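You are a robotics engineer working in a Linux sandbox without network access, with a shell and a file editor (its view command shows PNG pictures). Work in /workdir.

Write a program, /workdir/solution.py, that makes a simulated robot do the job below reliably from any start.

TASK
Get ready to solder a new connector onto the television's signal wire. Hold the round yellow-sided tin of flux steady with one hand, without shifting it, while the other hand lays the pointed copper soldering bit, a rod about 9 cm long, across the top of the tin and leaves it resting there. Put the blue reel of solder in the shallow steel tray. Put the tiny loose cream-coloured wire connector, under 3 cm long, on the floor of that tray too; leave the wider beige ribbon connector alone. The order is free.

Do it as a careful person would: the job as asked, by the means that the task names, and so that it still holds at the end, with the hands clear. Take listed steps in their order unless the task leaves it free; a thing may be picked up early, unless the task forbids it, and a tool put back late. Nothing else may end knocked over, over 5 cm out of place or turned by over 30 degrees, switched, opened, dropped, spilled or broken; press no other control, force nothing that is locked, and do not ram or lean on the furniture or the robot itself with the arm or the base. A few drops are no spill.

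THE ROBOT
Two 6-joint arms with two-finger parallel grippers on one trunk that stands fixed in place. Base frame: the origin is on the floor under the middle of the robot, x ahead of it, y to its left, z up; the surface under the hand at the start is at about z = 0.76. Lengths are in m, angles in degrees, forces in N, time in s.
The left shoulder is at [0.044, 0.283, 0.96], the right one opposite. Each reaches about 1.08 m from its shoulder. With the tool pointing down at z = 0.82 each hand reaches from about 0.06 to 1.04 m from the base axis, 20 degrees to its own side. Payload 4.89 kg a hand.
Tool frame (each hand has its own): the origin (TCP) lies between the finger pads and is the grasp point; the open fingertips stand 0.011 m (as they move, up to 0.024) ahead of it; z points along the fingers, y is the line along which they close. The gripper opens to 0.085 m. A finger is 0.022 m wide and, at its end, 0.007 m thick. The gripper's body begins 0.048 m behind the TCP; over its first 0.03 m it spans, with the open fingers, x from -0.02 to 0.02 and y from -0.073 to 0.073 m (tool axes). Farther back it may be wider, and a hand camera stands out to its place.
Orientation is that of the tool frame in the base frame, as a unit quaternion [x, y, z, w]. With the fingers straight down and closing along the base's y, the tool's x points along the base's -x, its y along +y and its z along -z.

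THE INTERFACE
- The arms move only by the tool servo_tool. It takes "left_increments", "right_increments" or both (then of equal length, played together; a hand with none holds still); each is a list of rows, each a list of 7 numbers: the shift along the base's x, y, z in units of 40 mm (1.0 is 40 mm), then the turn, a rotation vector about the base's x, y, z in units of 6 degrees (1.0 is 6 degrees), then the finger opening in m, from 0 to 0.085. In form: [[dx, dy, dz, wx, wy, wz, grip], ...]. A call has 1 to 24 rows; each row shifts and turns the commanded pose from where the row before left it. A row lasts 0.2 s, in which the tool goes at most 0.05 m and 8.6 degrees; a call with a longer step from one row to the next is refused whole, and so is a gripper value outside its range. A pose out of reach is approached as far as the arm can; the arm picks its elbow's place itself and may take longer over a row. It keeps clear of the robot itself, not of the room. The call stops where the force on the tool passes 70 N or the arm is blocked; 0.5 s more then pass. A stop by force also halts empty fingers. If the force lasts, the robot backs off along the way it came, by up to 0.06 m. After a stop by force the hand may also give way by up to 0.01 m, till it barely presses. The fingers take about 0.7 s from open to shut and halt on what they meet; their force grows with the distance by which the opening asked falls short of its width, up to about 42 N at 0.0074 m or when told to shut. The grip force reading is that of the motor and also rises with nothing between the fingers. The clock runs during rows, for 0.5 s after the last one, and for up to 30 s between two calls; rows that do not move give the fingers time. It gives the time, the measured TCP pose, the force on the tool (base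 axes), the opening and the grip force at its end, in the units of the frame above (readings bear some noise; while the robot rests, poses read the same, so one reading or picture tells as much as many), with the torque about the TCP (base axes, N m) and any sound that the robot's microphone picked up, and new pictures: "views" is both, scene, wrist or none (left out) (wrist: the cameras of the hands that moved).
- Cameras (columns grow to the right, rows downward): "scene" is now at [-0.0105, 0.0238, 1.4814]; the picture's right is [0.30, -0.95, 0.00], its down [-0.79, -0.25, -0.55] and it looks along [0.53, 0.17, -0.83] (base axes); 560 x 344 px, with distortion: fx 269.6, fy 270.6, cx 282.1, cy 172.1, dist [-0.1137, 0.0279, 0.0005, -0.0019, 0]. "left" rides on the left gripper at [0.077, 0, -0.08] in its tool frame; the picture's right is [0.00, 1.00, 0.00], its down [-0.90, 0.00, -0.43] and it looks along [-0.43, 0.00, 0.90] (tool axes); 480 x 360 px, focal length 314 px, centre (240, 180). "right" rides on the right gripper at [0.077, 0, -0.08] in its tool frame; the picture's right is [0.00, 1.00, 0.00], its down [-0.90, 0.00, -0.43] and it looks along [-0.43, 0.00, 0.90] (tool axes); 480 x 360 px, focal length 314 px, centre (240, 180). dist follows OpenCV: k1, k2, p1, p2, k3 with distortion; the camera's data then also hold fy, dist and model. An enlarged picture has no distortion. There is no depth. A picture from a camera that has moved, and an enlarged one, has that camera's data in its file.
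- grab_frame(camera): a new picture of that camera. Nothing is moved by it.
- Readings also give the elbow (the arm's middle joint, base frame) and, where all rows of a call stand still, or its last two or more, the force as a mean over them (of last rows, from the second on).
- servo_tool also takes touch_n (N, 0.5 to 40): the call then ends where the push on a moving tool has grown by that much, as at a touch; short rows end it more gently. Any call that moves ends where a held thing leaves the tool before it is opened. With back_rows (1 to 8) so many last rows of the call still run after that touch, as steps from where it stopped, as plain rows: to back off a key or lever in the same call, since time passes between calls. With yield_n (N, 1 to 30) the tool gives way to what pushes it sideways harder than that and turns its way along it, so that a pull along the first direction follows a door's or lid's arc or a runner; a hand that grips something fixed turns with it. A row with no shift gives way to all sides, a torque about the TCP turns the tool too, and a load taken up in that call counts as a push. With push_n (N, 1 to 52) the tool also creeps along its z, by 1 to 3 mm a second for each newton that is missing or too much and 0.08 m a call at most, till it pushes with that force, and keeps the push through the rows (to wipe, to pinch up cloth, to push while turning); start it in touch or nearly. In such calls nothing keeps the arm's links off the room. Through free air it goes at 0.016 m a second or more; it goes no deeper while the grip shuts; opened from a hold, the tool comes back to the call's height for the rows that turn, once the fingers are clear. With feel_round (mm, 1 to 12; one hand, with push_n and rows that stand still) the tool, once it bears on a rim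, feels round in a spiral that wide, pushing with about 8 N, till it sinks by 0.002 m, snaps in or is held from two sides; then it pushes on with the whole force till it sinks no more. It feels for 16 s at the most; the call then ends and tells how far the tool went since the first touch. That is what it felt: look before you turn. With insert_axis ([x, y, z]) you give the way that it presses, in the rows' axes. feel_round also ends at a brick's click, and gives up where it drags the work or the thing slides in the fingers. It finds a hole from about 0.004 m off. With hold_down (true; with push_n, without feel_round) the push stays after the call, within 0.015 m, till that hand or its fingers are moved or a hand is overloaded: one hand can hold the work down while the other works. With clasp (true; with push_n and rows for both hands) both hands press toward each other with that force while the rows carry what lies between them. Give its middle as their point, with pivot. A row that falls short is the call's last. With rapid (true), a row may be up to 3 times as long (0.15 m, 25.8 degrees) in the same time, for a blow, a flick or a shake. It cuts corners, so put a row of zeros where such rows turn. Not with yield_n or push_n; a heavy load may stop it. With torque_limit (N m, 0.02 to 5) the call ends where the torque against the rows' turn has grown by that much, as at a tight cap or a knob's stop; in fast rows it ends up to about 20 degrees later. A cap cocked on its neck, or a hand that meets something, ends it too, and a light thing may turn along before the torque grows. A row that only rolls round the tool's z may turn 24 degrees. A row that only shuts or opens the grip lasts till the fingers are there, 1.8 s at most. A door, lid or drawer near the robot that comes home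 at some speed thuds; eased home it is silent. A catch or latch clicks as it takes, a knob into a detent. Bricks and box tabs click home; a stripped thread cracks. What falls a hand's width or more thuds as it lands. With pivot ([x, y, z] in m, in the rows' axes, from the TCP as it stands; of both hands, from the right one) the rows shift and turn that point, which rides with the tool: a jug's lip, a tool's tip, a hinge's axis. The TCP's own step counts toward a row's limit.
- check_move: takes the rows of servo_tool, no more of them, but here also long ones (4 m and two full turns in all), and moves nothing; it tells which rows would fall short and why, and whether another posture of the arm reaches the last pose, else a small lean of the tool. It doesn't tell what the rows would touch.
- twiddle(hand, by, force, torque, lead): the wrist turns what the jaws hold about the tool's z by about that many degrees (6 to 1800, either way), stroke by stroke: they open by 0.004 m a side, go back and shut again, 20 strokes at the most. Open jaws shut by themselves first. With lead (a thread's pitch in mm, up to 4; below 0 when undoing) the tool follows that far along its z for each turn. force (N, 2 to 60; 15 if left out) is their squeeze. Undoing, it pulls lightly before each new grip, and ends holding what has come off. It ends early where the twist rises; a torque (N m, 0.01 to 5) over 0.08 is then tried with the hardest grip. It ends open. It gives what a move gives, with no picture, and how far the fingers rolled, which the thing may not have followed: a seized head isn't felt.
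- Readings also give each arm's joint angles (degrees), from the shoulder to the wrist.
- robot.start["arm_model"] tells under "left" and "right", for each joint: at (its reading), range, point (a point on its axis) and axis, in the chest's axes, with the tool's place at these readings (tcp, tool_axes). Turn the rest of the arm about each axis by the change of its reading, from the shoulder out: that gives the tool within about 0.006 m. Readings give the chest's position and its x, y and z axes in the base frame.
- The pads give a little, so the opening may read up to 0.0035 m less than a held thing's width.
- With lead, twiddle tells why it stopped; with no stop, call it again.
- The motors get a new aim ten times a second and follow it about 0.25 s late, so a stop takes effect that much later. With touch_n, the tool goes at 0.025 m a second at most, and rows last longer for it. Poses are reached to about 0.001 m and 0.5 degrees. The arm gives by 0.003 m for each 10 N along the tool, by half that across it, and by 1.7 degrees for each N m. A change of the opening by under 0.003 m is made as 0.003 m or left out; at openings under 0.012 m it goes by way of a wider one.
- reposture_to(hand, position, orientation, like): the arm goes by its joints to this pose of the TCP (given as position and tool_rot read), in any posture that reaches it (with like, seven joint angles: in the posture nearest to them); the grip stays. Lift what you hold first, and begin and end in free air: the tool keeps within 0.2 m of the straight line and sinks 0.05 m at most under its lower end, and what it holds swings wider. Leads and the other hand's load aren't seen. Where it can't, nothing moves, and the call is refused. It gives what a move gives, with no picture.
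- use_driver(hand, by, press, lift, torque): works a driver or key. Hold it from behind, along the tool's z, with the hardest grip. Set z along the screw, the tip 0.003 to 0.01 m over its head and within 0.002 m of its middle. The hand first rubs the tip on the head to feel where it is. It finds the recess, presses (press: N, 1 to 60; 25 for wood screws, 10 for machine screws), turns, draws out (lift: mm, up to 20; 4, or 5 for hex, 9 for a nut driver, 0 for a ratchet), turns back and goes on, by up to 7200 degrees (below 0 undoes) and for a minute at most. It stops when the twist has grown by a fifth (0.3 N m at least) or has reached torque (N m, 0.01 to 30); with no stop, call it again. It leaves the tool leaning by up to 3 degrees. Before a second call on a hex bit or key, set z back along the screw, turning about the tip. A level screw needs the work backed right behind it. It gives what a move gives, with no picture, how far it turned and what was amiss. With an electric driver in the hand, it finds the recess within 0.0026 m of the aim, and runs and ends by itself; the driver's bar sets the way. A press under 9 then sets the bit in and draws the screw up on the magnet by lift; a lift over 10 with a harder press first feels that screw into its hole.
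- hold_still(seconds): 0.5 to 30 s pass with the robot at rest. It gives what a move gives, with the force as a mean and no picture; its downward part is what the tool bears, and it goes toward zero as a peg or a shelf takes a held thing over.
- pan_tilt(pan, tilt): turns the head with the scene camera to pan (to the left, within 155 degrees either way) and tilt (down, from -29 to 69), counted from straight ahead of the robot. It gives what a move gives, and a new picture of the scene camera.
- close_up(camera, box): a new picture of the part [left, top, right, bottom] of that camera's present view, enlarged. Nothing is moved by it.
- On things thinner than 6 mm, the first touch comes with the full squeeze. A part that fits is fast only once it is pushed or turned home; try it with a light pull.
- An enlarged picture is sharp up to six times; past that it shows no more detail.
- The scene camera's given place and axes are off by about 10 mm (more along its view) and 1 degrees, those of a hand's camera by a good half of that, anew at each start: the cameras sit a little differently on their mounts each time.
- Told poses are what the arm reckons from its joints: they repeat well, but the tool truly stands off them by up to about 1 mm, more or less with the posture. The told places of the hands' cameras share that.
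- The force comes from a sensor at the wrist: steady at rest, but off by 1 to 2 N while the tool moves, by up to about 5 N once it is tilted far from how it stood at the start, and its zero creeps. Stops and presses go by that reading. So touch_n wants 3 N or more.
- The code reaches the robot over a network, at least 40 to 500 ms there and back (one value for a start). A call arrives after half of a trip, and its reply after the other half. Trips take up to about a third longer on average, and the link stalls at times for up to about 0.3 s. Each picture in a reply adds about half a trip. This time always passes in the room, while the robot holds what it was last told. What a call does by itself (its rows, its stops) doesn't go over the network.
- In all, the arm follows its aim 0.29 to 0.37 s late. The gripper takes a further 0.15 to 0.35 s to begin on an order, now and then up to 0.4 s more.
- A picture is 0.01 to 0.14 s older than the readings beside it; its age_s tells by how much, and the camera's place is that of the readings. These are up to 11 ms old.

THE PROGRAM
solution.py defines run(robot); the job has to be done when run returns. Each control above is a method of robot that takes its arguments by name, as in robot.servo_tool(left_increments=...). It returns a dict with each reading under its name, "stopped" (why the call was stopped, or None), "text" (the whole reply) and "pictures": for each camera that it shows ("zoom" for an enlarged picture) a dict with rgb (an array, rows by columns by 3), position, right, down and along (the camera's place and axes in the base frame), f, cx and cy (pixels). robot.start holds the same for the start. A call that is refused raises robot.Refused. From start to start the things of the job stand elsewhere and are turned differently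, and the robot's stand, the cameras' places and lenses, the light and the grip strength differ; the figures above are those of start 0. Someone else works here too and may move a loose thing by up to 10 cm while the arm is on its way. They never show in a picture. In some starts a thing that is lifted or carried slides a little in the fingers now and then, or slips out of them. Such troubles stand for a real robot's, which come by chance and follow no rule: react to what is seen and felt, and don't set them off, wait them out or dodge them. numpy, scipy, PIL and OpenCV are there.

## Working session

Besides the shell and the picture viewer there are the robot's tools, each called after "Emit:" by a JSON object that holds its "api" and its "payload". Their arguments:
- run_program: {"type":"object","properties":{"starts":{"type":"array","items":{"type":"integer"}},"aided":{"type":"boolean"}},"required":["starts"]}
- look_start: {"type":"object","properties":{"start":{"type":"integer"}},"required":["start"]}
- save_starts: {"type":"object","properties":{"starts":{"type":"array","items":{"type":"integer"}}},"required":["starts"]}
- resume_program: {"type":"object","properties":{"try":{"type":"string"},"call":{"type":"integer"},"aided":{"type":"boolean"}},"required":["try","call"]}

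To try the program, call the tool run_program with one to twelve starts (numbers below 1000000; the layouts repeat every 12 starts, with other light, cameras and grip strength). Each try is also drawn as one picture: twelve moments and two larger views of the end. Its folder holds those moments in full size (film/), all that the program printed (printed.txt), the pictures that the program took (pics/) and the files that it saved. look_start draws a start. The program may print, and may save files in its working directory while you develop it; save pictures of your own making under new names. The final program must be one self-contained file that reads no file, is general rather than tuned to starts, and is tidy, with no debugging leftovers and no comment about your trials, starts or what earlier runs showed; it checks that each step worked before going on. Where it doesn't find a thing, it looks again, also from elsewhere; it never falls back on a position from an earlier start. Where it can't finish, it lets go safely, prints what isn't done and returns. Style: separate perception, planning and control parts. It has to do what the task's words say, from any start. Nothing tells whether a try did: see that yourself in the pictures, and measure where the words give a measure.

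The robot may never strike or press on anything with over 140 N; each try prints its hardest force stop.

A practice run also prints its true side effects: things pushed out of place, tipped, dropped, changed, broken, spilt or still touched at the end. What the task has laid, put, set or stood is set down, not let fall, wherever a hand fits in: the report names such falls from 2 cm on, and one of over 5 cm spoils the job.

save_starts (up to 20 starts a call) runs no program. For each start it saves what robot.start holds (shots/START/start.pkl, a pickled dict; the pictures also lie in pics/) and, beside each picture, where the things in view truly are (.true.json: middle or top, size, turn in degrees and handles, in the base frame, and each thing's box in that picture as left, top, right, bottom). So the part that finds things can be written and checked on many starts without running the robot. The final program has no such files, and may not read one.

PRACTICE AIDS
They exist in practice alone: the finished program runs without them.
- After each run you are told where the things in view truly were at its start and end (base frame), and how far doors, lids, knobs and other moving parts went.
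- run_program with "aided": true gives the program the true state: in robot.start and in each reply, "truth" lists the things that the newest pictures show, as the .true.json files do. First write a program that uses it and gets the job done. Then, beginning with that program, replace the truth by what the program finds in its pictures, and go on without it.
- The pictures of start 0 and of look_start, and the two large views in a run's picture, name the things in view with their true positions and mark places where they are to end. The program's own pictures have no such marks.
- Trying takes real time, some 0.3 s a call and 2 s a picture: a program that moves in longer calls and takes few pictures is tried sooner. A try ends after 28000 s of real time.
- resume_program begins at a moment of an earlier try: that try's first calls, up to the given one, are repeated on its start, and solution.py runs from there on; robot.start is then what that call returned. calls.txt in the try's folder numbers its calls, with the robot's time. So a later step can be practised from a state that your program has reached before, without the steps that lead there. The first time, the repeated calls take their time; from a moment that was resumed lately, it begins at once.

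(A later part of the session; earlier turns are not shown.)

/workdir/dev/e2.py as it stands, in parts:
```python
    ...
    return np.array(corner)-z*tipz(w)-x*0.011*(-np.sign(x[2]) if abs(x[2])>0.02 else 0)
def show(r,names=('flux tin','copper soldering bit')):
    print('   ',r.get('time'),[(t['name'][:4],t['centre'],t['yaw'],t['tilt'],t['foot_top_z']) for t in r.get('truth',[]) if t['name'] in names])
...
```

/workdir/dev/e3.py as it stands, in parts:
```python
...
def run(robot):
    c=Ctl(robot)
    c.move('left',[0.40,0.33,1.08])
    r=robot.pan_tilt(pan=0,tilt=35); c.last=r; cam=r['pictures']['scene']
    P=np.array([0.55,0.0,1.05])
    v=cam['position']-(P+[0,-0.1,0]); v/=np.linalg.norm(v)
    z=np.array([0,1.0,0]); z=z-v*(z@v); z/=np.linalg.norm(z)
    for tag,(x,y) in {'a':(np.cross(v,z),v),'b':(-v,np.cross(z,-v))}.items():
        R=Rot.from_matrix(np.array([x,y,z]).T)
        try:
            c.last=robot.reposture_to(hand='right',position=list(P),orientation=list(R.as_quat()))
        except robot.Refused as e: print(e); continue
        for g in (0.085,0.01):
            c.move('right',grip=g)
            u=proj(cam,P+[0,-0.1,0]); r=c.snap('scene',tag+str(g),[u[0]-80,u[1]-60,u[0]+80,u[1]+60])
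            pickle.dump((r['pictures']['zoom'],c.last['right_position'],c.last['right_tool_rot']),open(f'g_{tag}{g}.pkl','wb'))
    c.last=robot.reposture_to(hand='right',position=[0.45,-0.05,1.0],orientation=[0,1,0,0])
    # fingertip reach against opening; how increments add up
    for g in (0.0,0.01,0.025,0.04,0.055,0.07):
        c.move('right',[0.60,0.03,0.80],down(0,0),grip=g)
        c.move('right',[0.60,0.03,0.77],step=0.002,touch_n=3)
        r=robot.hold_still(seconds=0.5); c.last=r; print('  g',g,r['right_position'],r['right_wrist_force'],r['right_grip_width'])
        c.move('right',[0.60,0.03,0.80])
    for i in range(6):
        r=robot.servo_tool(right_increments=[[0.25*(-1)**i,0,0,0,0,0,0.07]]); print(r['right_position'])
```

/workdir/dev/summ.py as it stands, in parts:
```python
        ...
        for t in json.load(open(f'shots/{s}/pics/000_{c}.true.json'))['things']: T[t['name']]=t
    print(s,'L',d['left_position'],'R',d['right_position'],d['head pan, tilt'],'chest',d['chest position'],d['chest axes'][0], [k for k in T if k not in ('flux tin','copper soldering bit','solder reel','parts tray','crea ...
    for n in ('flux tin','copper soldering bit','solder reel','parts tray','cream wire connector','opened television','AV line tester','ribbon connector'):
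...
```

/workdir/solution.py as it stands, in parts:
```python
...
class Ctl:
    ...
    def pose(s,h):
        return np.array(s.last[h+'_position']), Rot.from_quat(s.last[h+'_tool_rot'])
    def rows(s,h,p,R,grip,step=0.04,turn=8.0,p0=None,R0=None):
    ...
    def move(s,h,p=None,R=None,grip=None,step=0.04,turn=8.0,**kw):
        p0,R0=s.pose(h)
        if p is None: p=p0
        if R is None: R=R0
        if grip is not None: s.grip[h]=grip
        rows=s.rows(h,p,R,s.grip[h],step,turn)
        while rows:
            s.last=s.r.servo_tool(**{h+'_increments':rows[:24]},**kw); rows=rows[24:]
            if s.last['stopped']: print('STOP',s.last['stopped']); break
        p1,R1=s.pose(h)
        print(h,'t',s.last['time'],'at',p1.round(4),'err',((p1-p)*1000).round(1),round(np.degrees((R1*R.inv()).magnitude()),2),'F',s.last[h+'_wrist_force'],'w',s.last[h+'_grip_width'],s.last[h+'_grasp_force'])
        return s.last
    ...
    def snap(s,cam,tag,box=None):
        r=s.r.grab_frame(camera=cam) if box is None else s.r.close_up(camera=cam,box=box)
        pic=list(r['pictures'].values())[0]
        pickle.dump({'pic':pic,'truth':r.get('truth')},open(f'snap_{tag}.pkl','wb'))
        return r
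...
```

View /workdir/view/m.png

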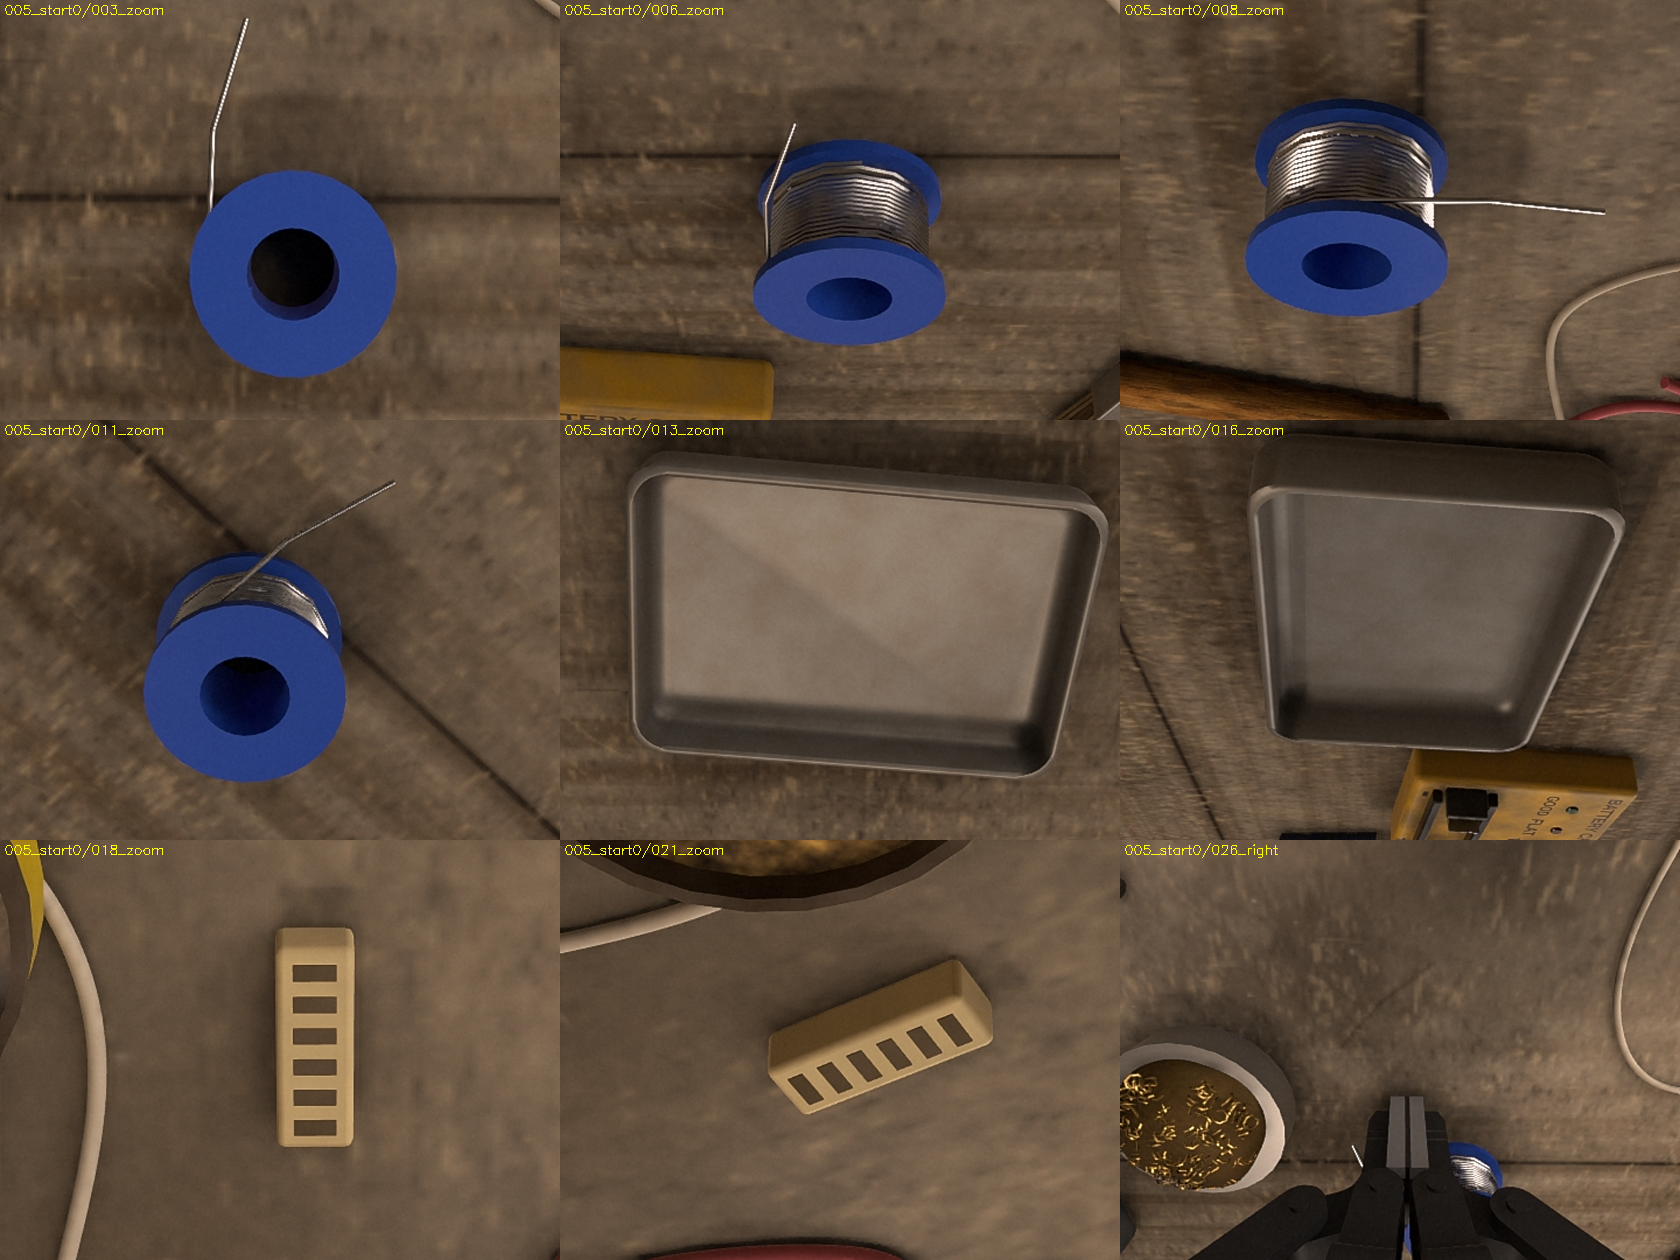

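```bash
cd /workdir; cat > dev/proto.py <<'E'
import math, pickle
from dataclasses import dataclass, replace
import numpy as np, cv2
from scipy.spatial.transform import Rotation

TABLE=0.76
def heading(d): return np.array([math.cos(math.radians(d)),math.sin(math.radians(d)),0.0])
def wrap(a,period=360.0): return (a+period/2)%period-period/2
def tip_reach(w): return 0.0237-(0.05668-math.sqrt(0.057**2-(w/2-0.006)**2))
UP=np.array([0,0,1.0])

@dataclass(frozen=True)
class Pose:
    xyz: np.ndarray
    yaw: float=0.0
    lean: float=0.0
    @property
    def rotation(self): return Rotation.from_euler('ZY',[self.yaw,180-self.lean],degrees=True)
    def shifted(self,d): return replace(self,xyz=np.asarray(self.xyz)+d)
    def at_height(self,z): return replace(self,xyz=np.array([self.xyz[0],self.xyz[1],z]))
def pinch_pose(point,yaw,lean,w):
    M=Pose(np.zeros(3),yaw,lean).rotation.as_matrix()
    return Pose(np.asarray(point)-M[:,2]*tip_reach(w)-M[:,0]*(0.011 if lean>1 else 0),yaw,lean)

class Hand:
    def __init__(s,robot,name):
        s.robot,s.name=robot,name; s.reading=robot.start; s.opening=0.085
        s.pose=Pose(np.array(robot.start[name+'_position']))
    def _play(s,rows,**kw):
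        s.reading=s.robot.servo_tool(**{s.name+'_increments':rows},**kw)
        if s.reading['stopped']: print('  stop',s.name,s.reading['stopped'][:170])
        return s.reading['stopped']
    def move(s,goal,opening=None,step=0.04,**kw):
        if opening is not None: s.opening=opening
        a=s.pose; d=np.asarray(goal.xyz)-a.xyz
        n=max(1,math.ceil(np.linalg.norm(d)/step),math.ceil(math.hypot(goal.yaw-a.yaw,goal.lean-a.lean)/8))
        P=[Pose(a.xyz+d*t,a.yaw+(goal.yaw-a.yaw)*t,a.lean+(goal.lean-a.lean)*t) for t in np.linspace(0,1,n+1)]
        rows=[[*((q.xyz-p.xyz)/0.04),*((q.rotation*p.rotation.inv()).as_rotvec(degrees=True)/6),s.opening] for p,q in zip(P,P[1:])]
        for i in range(0,n,24):
            if s._play(rows[i:i+24],**kw):
                e=Rotation.from_quat(s.reading[s.name+'_tool_rot']).as_matrix()
                s.pose=Pose(np.array(s.reading[s.name+'_position']),math.degrees(math.atan2(-e[0,1],e[1,1])),math.degrees(math.asin(-e[2,0])))
                return False
        s.pose=P[-1]
        err=np.array(s.reading[s.name+'_position'])-goal.xyz
        if np.linalg.norm(err)>0.002: print('  err',s.name,err.round(4))
        return True
    def grip(s,w):
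        s.opening=w; s._play([[0]*6+[w]])
        return s.width
    @property
    def width(s): return s.reading[s.name+'_grip_width']
    @property
    def force(s): return s.reading[s.name+'_grasp_force']

LOG=[]; T={}
def look(h,tag,P=None,half=0.06):
    if P is None: r=h.robot.grab_frame(camera=h.name)
    else:
        M=h.pose.rotation.as_matrix(); d=M.T@(np.asarray(P)-h.pose.xyz)-[0.077,0,-0.08]
        z=d@[-0.43,0,0.903]; u=240+313*d[1]/z; v=180+313*(d@[-0.903,0,-0.43])/z; k=max(313*half/z,30)
        r=h.robot.close_up(camera=h.name,box=[max(0,u-k*4/3),max(0,v-k),min(480,u+k*4/3),min(360,v+k)])
    for t in r['truth']:
        c=t.get('top',t.get('centre')); key=t['name']+('' if 'top' not in t else ' top')
        if key in T and key not in ('screw','disc capacitor','resistor') and np.linalg.norm(np.subtract(c,T[key].get('top',T[key].get('centre'))))>0.004 and not h.holding: print('  moved',tag,key,T[key].get('top',T[key].get('centre')),T[key].get('yaw'),'->',c,t.get('yaw'),t.get('tilt'))
        T[key]=t
    LOG.append(dict(tag=tag,hand=h.name,pic=list(r['pictures'].values())[0],truth=r['truth'],tcp=h.reading[h.name+'_position'],quat=h.reading[h.name+'_tool_rot'],width=h.width,zoom=P is not None))
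def st(n): t=T[n]; return (t['centre'],t['yaw'],t['tilt'])
def reel():
    t=T['solder reel']; return np.array(t['centre'])-heading(t['yaw'])*0.0145,t['yaw']
def thing(n): t=T[n]; return np.array(t.get('top',t.get('centre'))),t['yaw']

def approach(h,where,plan,tag,opening,half):
    for i in range(4):
        p,yaw=where(); g=plan(p,yaw)
        h.move(g.shifted(UP*0.10),opening); look(h,tag+'_hover')
        if np.linalg.norm(where()[0]-p)>0.003: continue
        h.move(g.shifted(UP*0.05)); look(h,tag+'_pre',p,half)
        if np.linalg.norm(where()[0]-p)>0.003: h.move(g.shifted(UP*0.10)); continue
        h.move(g.shifted(UP*0.012),step=0.02); h.move(g,step=0.005,touch_n=4)
        return g

def run(robot):
    try: job(robot)
    finally: pickle.dump(LOG,open('views.pkl','wb'))
def job(robot):
    L,R=Hand(robot,'left'),Hand(robot,'right'); L.holding=R.holding=False
    for t in robot.start['truth']: T[t['name']+('' if 'top' not in t else ' top')]=t
    L.move(Pose(np.array([0.38,0.30,1.04])))
    for i,p in enumerate([Pose(np.array([0.42,0.20,1.0]),0,-10),Pose(np.array([0.44,0.24,0.99]),-40,-5),Pose(np.array([0.44,0.22,1.0]),-85,0)]):
        L.move(p); look(L,'lsurvey%d'%i)
    L.move(Pose(np.array([0.33,0.40,1.06]),-45,0))
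    for i,p in enumerate([Pose(np.array([0.78,-0.14,1.02]),0,-5),Pose(np.array([0.66,-0.04,1.02]),-35,-15),Pose(np.array([0.58,0.0,1.02]),70,-10),Pose(np.array([0.48,0.08,1.02]),0,-15),Pose(np.array([0.46,-0.04,1.02]),30,-10)]):
        R.move(p); look(R,'survey%d'%i)
    # reel
    for attempt in range(3):
        g=approach(R,reel,lambda p,y:pinch_pose([p[0],p[1],TABLE+0.002],wrap(y+160-90,180),0,0.04),'reel',0.054,0.06)
        off=reel()[1]-g.yaw
        R.grip(0.0); R.holding=True; print('reel grip',R.width,R.force)
        ok=R.move(g.shifted(UP*0.055),step=0.015); look(R,'reel_held'); print(st('solder reel'))
        tp,ty=thing('parts tray top'); yaw=wrap(ty-off,180); tail=heading(yaw+off)
        put=pinch_pose(tp+tail*0.006+UP*0.002,yaw,0,0.04)
        ok=ok and R.move(put.shifted(UP*0.052),step=0.025); look(R,'reel_over'); print(st('solder reel'),R.width)
        if not ok or R.width<0.03: R.holding=False; R.grip(0.054); R.move(R.pose.at_height(0.92)); look(R,'reel_lost'); print(st('solder reel')); continue
        R.move(put.shifted(UP*0.025),step=0.02);R.move(put.shifted(-UP*0.004),step=0.004,touch_n=3)
        R.grip(0.047); R.move(put.shifted(UP*0.05),step=0.015); R.move(put.shifted(UP*0.11),0.085); look(R,'reel_done',tp,0.07); R.holding=False; print('reel',st('solder reel'))
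        break
    if 'cream wire connector' not in T: print('no connector'); T['cream wire connector']={}
    for attempt in range(3):
        g=approach(R,lambda:thing('cream wire connector'),lambda p,y:pinch_pose([p[0],p[1],TABLE+0.001],wrap(y,180),0,0.01),'conn',0.022,0.03)
        R.grip(0.004); R.holding=True; print('conn grip',R.width,R.force)
        ok=R.move(g.shifted(UP*0.05),step=0.015); look(R,'conn_held',R.pose.xyz-UP*0.02,0.03); print(st('cream wire connector'))
        tp,ty=thing('parts tray top')
        put=pinch_pose(tp-tail*0.035+UP*0.001,90+wrap(ty-90,180),0,0.01)
        ok=ok and R.move(put.shifted(UP*0.047),step=0.025); look(R,'conn_over'); print(st('cream wire connector'),R.width)
        if not ok or R.width<0.006: R.holding=False; R.grip(0.03); R.move(R.pose.at_height(0.92)); look(R,'conn_lost'); print(st('cream wire connector')); continue
        R.move(put.shifted(UP*0.015),step=0.02);R.move(put.shifted(-UP*0.004),step=0.004,touch_n=3)
        R.grip(0.016); R.move(put.shifted(UP*0.05),step=0.015); R.move(put.shifted(UP*0.11),0.085); look(R,'conn_done',tp,0.07); R.holding=False; print('conn',st('cream wire connector'),st('solder reel'))
        break
    R.move(Pose(np.array([0.5,-0.12,0.95]),90,10))
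    for attempt in range(3):
        def plan(p,y):
            y=-90+wrap(y+90,180); return pinch_pose(np.array([p[0],p[1],TABLE+0.001])-heading(y)*0.026,y,30,0.01)
        L.move(Pose(np.array([0.42,0.25,0.98]),-90,15))
        g=approach(L,lambda:thing('copper soldering bit'),plan,'bit',0.028,0.06)
        L.grip(0.0); L.holding=True; print('bit grip',L.width,L.force)
        ok=L.move(g.shifted(UP*0.04),step=0.015); look(L,'bit_held'); print(st('copper soldering bit'))
        if not ok or L.width<0.006: L.holding=False; L.move(L.pose.at_height(0.92),0.03); look(L,'bit_lost'); print(st('copper soldering bit')); continue
        L.move(g.shifted(UP*0.04+[0,0.03,0]),step=0.015)
        R.holding=True
        t=approach(R,lambda:thing('flux tin'),lambda p,y:pinch_pose([p[0],p[1]-0.005,TABLE+0.0045],90,30,0.055),'tin',0.07,0.05)
        print('tin before',st('flux tin'))
        R.grip(0.06);R.grip(0.051); look(R,'tin_held'); print('tin held',st('flux tin'),R.width,R.force,R.reading['right_wrist_force'])
        c,_=thing('flux tin'); put=pinch_pose([c[0],c[1]+0.026,c[2]+0.009],-90,30,0.01)
        ok=L.move(put.shifted([0,0.07,0.02]),step=0.02) and L.move(put.shifted(UP*0.015),step=0.015); look(R,'bit_over'); look(L,'bit_over'); print(st('copper soldering bit'),L.width)
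        if not ok or L.width<0.006:
            L.holding=False; L.move(L.pose.shifted([0,0.04,0.08]),0.03); R.grip(0.07); R.move(R.pose.shifted(UP*0.1)); look(R,'bit_lost'); R.move(Pose(np.array([0.5,-0.12,0.95]),90,10)); print(st('copper soldering bit')); continue
        L.move(put.shifted(-UP*0.006),step=0.003,touch_n=3); look(R,'bit_down'); print('down',st('copper soldering bit'),st('flux tin'),L.pose.xyz-put.xyz)
        L.grip(0.018); robot.hold_still(seconds=1); look(R,'bit_open'); print('open',st('copper soldering bit'),st('flux tin'))
        L.move(L.pose.shifted([0,0.012,0.025]),step=0.008); L.move(L.pose.shifted([0,0.08,0.08])); look(R,'bit_left'); print('left',st('copper soldering bit'),st('flux tin'))
        R.grip(0.07); R.move(R.pose.shifted([0,-0.01,0.05]),step=0.012); R.move(Pose(np.array([c[0],c[1],0.9]),90,0)); robot.hold_still(seconds=8); look(R,'bit_done',c,0.06); print('done',st('copper soldering bit'),st('flux tin'))
        break
E
cp dev/proto.py solution.py
```

```text
(no output)
```

Emit:
{"api": "run_program", "payload": {"starts": [1,2], "aided": true}}

```text
start 1: the program ran to its end; ended at 114 s after 95 calls; force stops 0; side effects: none; picture: runs/006_start1/film.png
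truly, at the start (base frame, m): flux tin middle [0.487, 0.11, 0.769], turned -144.0 degrees; copper soldering bit middle [0.46, 0.218, 0.765], turned -90.0 degrees; solder reel middle [0.704, 0.063, 0.773], turned -100.0 degrees; parts tray top [0.86, -0.12, 0.763], turned -95.0 degrees; cream wire connector middle [0.416, 0.116, 0.763], turned 44.0 degrees; anode lead middle [0.683, 0.37, 0.897]; neck board harness middle [0.566, 0.392, 0.874]; yoke harness middle [0.652, 0.417, 0.867]; TV main board middle [0.647, 0.344, 0.807], turned -57.0 degrees; ribbon connector middle [0.591, 0.229, 0.769], turned -13.0 degrees; pink high-voltage wire middle [0.597, 0.21, 0.766]; red slider middle [0.496, -0.145, 0.774], slid to -0.0 (shut 0.0, open 0.012); middle socket switch middle [0.467, -0.255, 0.798], turned to -10.0 degrees (shut -10.0, open 10.0); far socket switch middle [0.505, -0.277, 0.798], turned to -10.0 degrees (shut -10.0, open 10.0); black plug adapter middle [0.449, -0.286, 0.812], turned -30.0 degrees; near socket switch middle [0.431, -0.234, 0.798], turned to -10.0 degrees (shut -10.0, open 10.0)
truly, at the end (base frame, m): flux tin middle [0.487, 0.11, 0.769], turned -144.0 degrees; copper soldering bit middle [0.487, 0.11, 0.782], turned -88.0 degrees; solder reel middle [0.859, -0.14, 0.777], turned -94.0 degrees; parts tray top [0.86, -0.12, 0.763], turned -95.0 degrees; AV jack board middle [0.443, 0.038, 0.772], turned -7.0 degrees; white signal wire middle [0.561, 0.139, 0.765]; resistor middle [0.506, 0.03, 0.761], turned 20.0 degrees; ribbon connector middle [0.591, 0.229, 0.769], turned -13.0 degrees; pink high-voltage wire middle [0.597, 0.21, 0.766]; screw middle [0.587, -0.031, 0.762], turned -120.0 degrees; white phono plug middle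 [0.433, -0.063, 0.766], turned -14.0 degrees; TV main board middle [0.647, 0.344, 0.807], turned -57.0 degrees; screw middle [0.49, -0.085, 0.762], turned 145.0 degrees; anode lead middle [0.683, 0.37, 0.897]; grey phono plug middle [0.435, -0.09, 0.766], turned -37.0 degrees; brass wool tip cleaner middle [0.66, -0.015, 0.773], turned -90.0 degrees
truly, parts that move: red slider slides from 0 (shut) to 12 (open) mm: -0 at the start, -0 to -0 on the way, -0 at the end; middle socket switch turns from -10 (shut) to 10 (open) degrees: -10 at the start, -10 to -10 on the way, -10 at the end; far socket switch turns from -10 (shut) to 10 (open) degrees: -10 at the start, -10 to -10 on the way, -10 at the end; near socket switch turns from -10 (shut) to 10 (open) degrees: -10 at the start, -10 to -10 on the way, -10 at the end; tester switch turns from -10 (shut) to 10 (open) degrees: -10 at the start, -10 to -10 on the way, -10 at the end; sprung battery contact slides from 0 (shut) to 4 (open) mm: -0 at the start, -0 to -0 on the way, -0 at the end; black test button slides from 0 (shut) to 1 (open) mm: -0 at the start, -0 to -0 on the way, -0 at the end; bench drawer slides from 0 (shut) to 330 (open) mm: 216 at the start, 216 to 216 on the way, 216 at the end
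  moved reel_pre solder reel [0.704, 0.063, 0.773] -100.0 -> [0.717, 0.01, 0.773] -99.0 0
  moved reel_hover AA battery [0.901, 0.083, 0.767] 3.0 -> [0.9, 0.113, 0.767] -5.0 18
  moved reel_pre AA battery [0.9, 0.113, 0.767] -5.0 -> [0.901, 0.083, 0.767] 3.0 18
  moved reel_pre AA battery [0.901, 0.083, 0.767] 3.0 -> [0.9, 0.113, 0.767] -5.0 18
reel grip 0.0367 21.8
([0.717, 0.01, 0.828], -98.0, 0)
([0.858, -0.14, 0.828], -94.0, 0) 0.0367
  stop right stopped in row 8 (right hand): the force on the tool changed by as much as was asked; the commanded pose now lies on the row's line, as far along as the tool got
reel ([0.859, -0.14, 0.777], -94.0, 0)
conn grip 0.0092 15.7
([0.416, 0.115, 0.814], 44.0, 0)
([0.864, -0.087, 0.813], 85.0, 0) 0.0088
  stop right stopped in row 5 (right hand): the force on the tool changed by as much as was asked; the commanded pose now lies on the row's line, as far along as the tool got
conn ([0.864, -0.087, 0.767], 85.0, 0) ([0.859, -0.14, 0.777], -94.0, 0)
  moved bit_pre AA battery [0.9, 0.113, 0.767] -5.0 -> [0.372, 0.272, 0.674] -113.0 13
  moved bit_pre AA battery [0.372, 0.272, 0.674] -113.0 -> [0.358, 0.278, 0.674] -113.0 19
bit grip 0.0105 21.7
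([0.459, 0.218, 0.805], -88.0, 0)
tin before ([0.487, 0.11, 0.769], -144.0, 3)
tin held ([0.487, 0.11, 0.769], -144.0, 3) 0.0553 13.1 [-0.2, -0.5, 0.7]
([0.486, 0.11, 0.796], -88.0, 0) 0.0105
  stop left stopped in row 8 (left hand): the force on the tool changed by as much as was asked; the commanded pose now lies on the row's line, as far along as the tool got
down ([0.486, 0.11, 0.782], -88.0, 0) ([0.487, 0.11, 0.769], -144.0, 3) [-0.0006      0.00012067  0.00070567]
open ([0.487, 0.11, 0.782], -88.0, 2) ([0.487, 0.11, 0.769], -144.0, 3)
left ([0.486, 0.11, 0.782], -88.0, 3) ([0.487, 0.11, 0.769], -144.0, 3)
done ([0.487, 0.11, 0.782], -88.0, 3) ([0.487, 0.11, 0.769], -144.0, 3)

start 2: the program ran to its end; ended at 128 s after 90 calls; force stops 0; side effects: none; picture: runs/006_start2/film.png
truly, at the start (base frame, m): flux tin middle [0.481, 0.026, 0.77], turned -14.0 degrees; copper soldering bit middle [0.46, 0.118, 0.765], turned -90.0 degrees; solder reel middle [0.673, -0.029, 0.773], turned 104.0 degrees; parts tray top [0.86, -0.22, 0.763], turned -95.0 degrees; cream wire connector middle [0.596, -0.006, 0.763], turned 90.0 degrees; neck board harness middle [0.566, 0.292, 0.874]; anode lead middle [0.683, 0.27, 0.897]; heat sink middle [0.566, -0.326, 0.775], turned -40.0 degrees; far socket switch middle [0.505, -0.377, 0.798], turned to -10.0 degrees (shut -10.0, open 10.0); yoke harness middle [0.652, 0.317, 0.867]; tester switch middle [0.687, -0.185, 0.795], turned to -10.0 degrees (shut -10.0, open 10.0); screw middle [0.535, -0.277, 0.762], turned -140.0 degrees; middle socket switch middle [0.467, -0.355, 0.798], turned to -10.0 degrees (shut -10.0, open 10.0); AV line tester middle [0.7, -0.22, 0.777], turned -86.0 degrees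; black plug adapter middle [0.449, -0.386, 0.812], turned -30.0 degrees; disc capacitor middle [0.562, -0.234, 0.762], turned -70.0 degrees
truly, at the end (base frame, m): flux tin middle [0.481, 0.026, 0.77], turned -14.0 degrees; copper soldering bit middle [0.48, 0.025, 0.783], turned -89.0 degrees; white signal wire middle [0.562, 0.038, 0.765]; AV jack board middle [0.443, -0.062, 0.772], turned -7.0 degrees; ribbon connector middle [0.591, 0.129, 0.769], turned -13.0 degrees; pink high-voltage wire middle [0.597, 0.11, 0.766]; screw middle [0.552, -0.09, 0.762], turned -175.0 degrees; TV main board middle [0.647, 0.244, 0.807], turned -57.0 degrees; screw middle [0.587, -0.131, 0.762], turned -120.0 degrees; anode lead middle [0.683, 0.27, 0.897]; white phono plug middle [0.433, -0.163, 0.766], turned -14.0 degrees; silver remote middle [0.434, 0.163, 0.661], turned -120.0 degrees; bench drawer middle [0.394, 0.055, 0.662], slid to 0.216 (shut 0.0, open 0.33); grey phono plug middle [0.435, -0.19, 0.766], turned -37.0 degrees; AA battery middle [0.372, 0.172, 0.674], turned -113.0 degrees; brass wool tip cleaner middle [0.66, -0.115, 0.773], turned -90.0 degrees
truly, parts that move: far socket switch turns from -10 (shut) to 10 (open) degrees: -10 at the start, -10 to -10 on the way, -10 at the end; tester switch turns from -10 (shut) to 10 (open) degrees: -10 at the start, -10 to -10 on the way, -10 at the end; middle socket switch turns from -10 (shut) to 10 (open) degrees: -10 at the start, -10 to -10 on the way, -10 at the end; black test button slides from 0 (shut) to 1 (open) mm: -0 at the start, -0 to -0 on the way, -0 at the end; sprung battery contact slides from 0 (shut) to 4 (open) mm: -0 at the start, -0 to -0 on the way, -0 at the end; red slider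 slides from 0 (shut) to 12 (open) mm: -0 at the start, -0 to -0 on the way, -0 at the end; bench drawer slides from 0 (shut) to 330 (open) mm: 216 at the start, 216 to 216 on the way, 216 at the end
  moved survey0 AA battery [0.901, -0.017, 0.767] 3.0 -> [0.9, 0.013, 0.767] -5.0 18
reel grip 0.0364 27.0
([0.673, -0.028, 0.828], 107.0, 0)
([0.861, -0.198, 0.828], 88.0, 0) 0.0364
  stop right stopped in row 8 (right hand): the force on the tool changed by as much as was asked; the commanded pose now lies on the row's line, as far along as the tool got
reel ([0.862, -0.197, 0.777], 88.0, 0)
conn grip 0.0088 19.4
([0.595, -0.006, 0.814], 90.0, 0)
([0.857, -0.254, 0.813], -95.0, 1) 0.0088
  stop right stopped in row 5 (right hand): the force on the tool changed by as much as was asked; the commanded pose now lies on the row's line, as far along as the tool got
conn ([0.857, -0.254, 0.767], -95.0, 0) ([0.862, -0.197, 0.777], 88.0, 0)
  moved bit_pre AA battery [0.9, 0.013, 0.767] -5.0 -> [0.372, 0.172, 0.674] -113.0 13
  moved bit_pre AA battery [0.372, 0.172, 0.674] -113.0 -> [0.358, 0.178, 0.674] -113.0 19
bit grip 0.0104 27.1
([0.46, 0.118, 0.805], -89.0, 0)
tin before ([0.481, 0.026, 0.77], -14.0, 1)
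tin held ([0.481, 0.026, 0.77], -14.0, 1) 0.0548 10.0 [-0.9, -0.1, -0.5]
([0.481, 0.026, 0.797], -89.0, 0) 0.0104
  stop left stopped in row 8 (left hand): the force on the tool changed by as much as was asked; the commanded pose now lies on the row's line, as far along as the tool got
down ([0.481, 0.026, 0.783], -89.0, 2) ([0.481, 0.026, 0.77], -14.0, 2) [ 0.0003     -0.00047933 -0.00069433]
open ([0.481, 0.026, 0.783], -89.0, 2) ([0.481, 0.026, 0.77], -14.0, 2)
left ([0.481, 0.026, 0.783], -89.0, 2) ([0.481, 0.026, 0.77], -14.0, 2)
done ([0.48, 0.025, 0.783], -89.0, 1) ([0.481, 0.026, 0.77], -14.0, 1)
```

```bash
cd /workdir; for d in $(ls -d runs/*|tail -2); do echo == $d; cut -c1-200 $d/printed.txt; done
```

```text
== runs/006_start1
  moved reel_pre solder reel [0.704, 0.063, 0.773] -100.0 -> [0.717, 0.01, 0.773] -99.0 0
  moved reel_hover AA battery [0.901, 0.083, 0.767] 3.0 -> [0.9, 0.113, 0.767] -5.0 18
  moved reel_pre AA battery [0.9, 0.113, 0.767] -5.0 -> [0.901, 0.083, 0.767] 3.0 18
  moved reel_pre AA battery [0.901, 0.083, 0.767] 3.0 -> [0.9, 0.113, 0.767] -5.0 18
reel grip 0.0367 21.8
([0.717, 0.01, 0.828], -98.0, 0)
([0.858, -0.14, 0.828], -94.0, 0) 0.0367
  stop right stopped in row 8 (right hand): the force on the tool changed by as much as was asked; the commanded pose now lies on the row's line, as far along as the tool got
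reel ([0.859, -0.14, 0.777], -94.0, 0)
conn grip 0.0092 15.7
([0.416, 0.115, 0.814], 44.0, 0)
([0.864, -0.087, 0.813], 85.0, 0) 0.0088
  stop right stopped in row 5 (right hand): the force on the tool changed by as much as was asked; the commanded pose now lies on the row's line, as far along as the tool got
conn ([0.864, -0.087, 0.767], 85.0, 0) ([0.859, -0.14, 0.777], -94.0, 0)
  moved bit_pre AA battery [0.9, 0.113, 0.767] -5.0 -> [0.372, 0.272, 0.674] -113.0 13
  moved bit_pre AA battery [0.372, 0.272, 0.674] -113.0 -> [0.358, 0.278, 0.674] -113.0 19
bit grip 0.0105 21.7
([0.459, 0.218, 0.805], -88.0, 0)
tin before ([0.487, 0.11, 0.769], -144.0, 3)
tin held ([0.487, 0.11, 0.769], -144.0, 3) 0.0553 13.1 [-0.2, -0.5, 0.7]
([0.486, 0.11, 0.796], -88.0, 0) 0.0105
  stop left stopped in row 8 (left hand): the force on the tool changed by as much as was asked; the commanded pose now lies on the row's line, as far along as the tool got
down ([0.486, 0.11, 0.782], -88.0, 0) ([0.487, 0.11, 0.769], -144.0, 3) [-0.0006      0.00012067  0.00070567]
open ([0.487, 0.11, 0.782], -88.0, 2) ([0.487, 0.11, 0.769], -144.0, 3)
left ([0.486, 0.11, 0.782], -88.0, 3) ([0.487, 0.11, 0.769], -144.0, 3)
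done ([0.487, 0.11, 0.782], -88.0, 3) ([0.487, 0.11, 0.769], -144.0, 3)
== runs/006_start2
  moved survey0 AA battery [0.901, -0.017, 0.767] 3.0 -> [0.9, 0.013, 0.767] -5.0 18
reel grip 0.0364 27.0
([0.673, -0.028, 0.828], 107.0, 0)
([0.861, -0.198, 0.828], 88.0, 0) 0.0364
  stop right stopped in row 8 (right hand): the force on the tool changed by as much as was asked; the commanded pose now lies on the row's line, as far along as the tool got
reel ([0.862, -0.197, 0.777], 88.0, 0)
conn grip 0.0088 19.4
([0.595, -0.006, 0.814], 90.0, 0)
([0.857, -0.254, 0.813], -95.0, 1) 0.0088
  stop right stopped in row 5 (right hand): the force on the tool changed by as much as was asked; the commanded pose now lies on the row's line, as far along as the tool got
conn ([0.857, -0.254, 0.767], -95.0, 0) ([0.862, -0.197, 0.777], 88.0, 0)
  moved bit_pre AA battery [0.9, 0.013, 0.767] -5.0 -> [0.372, 0.172, 0.674] -113.0 13
  moved bit_pre AA battery [0.372, 0.172, 0.674] -113.0 -> [0.358, 0.178, 0.674] -113.0 19
bit grip 0.0104 27.1
([0.46, 0.118, 0.805], -89.0, 0)
tin before ([0.481, 0.026, 0.77], -14.0, 1)
tin held ([0.481, 0.026, 0.77], -14.0, 1) 0.0548 10.0 [-0.9, -0.1, -0.5]
([0.481, 0.026, 0.797], -89.0, 0) 0.0104
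  stop left stopped in row 8 (left hand): the force on the tool changed by as much as was asked; the commanded pose now lies on the row's line, as far along as the tool got
down ([0.481, 0.026, 0.783], -89.0, 2) ([0.481, 0.026, 0.77], -14.0, 2) [ 0.0003     -0.00047933 -0.00069433]
open ([0.481, 0.026, 0.783], -89.0, 2) ([0.481, 0.026, 0.77], -14.0, 2)
left ([0.481, 0.026, 0.783], -89.0, 2) ([0.481, 0.026, 0.77], -14.0, 2)
done ([0.48, 0.025, 0.783], -89.0, 1) ([0.481, 0.026, 0.77], -14.0, 1)
```

```bash
cd /workdir; python3 - <<'E'
s=open('dev/proto.py').read()
s=s.replace("TABLE=0.76\n","TABLE=0.76\n_f=open('log.txt','w')\ndef print(*a): _f.write(' '.join(map(str,a))+'\\n'); _f.flush()\n",1)
s=s.replace("('screw','disc capacitor','resistor')","('screw','disc capacitor','resistor','AA battery')")
s=s.replace("if s.reading['stopped']: print","if s.reading['stopped'] and 'as much as was asked;' not in s.reading['stopped']: print")
s=s.replace("    if 'cream wire connector' not in T: print('no connector'); T['cream wire connector']={}\n","")
open('dev/proto.py','w').write(s); open('solution.py','w').write(s)
E
```

```text
(no output)
```

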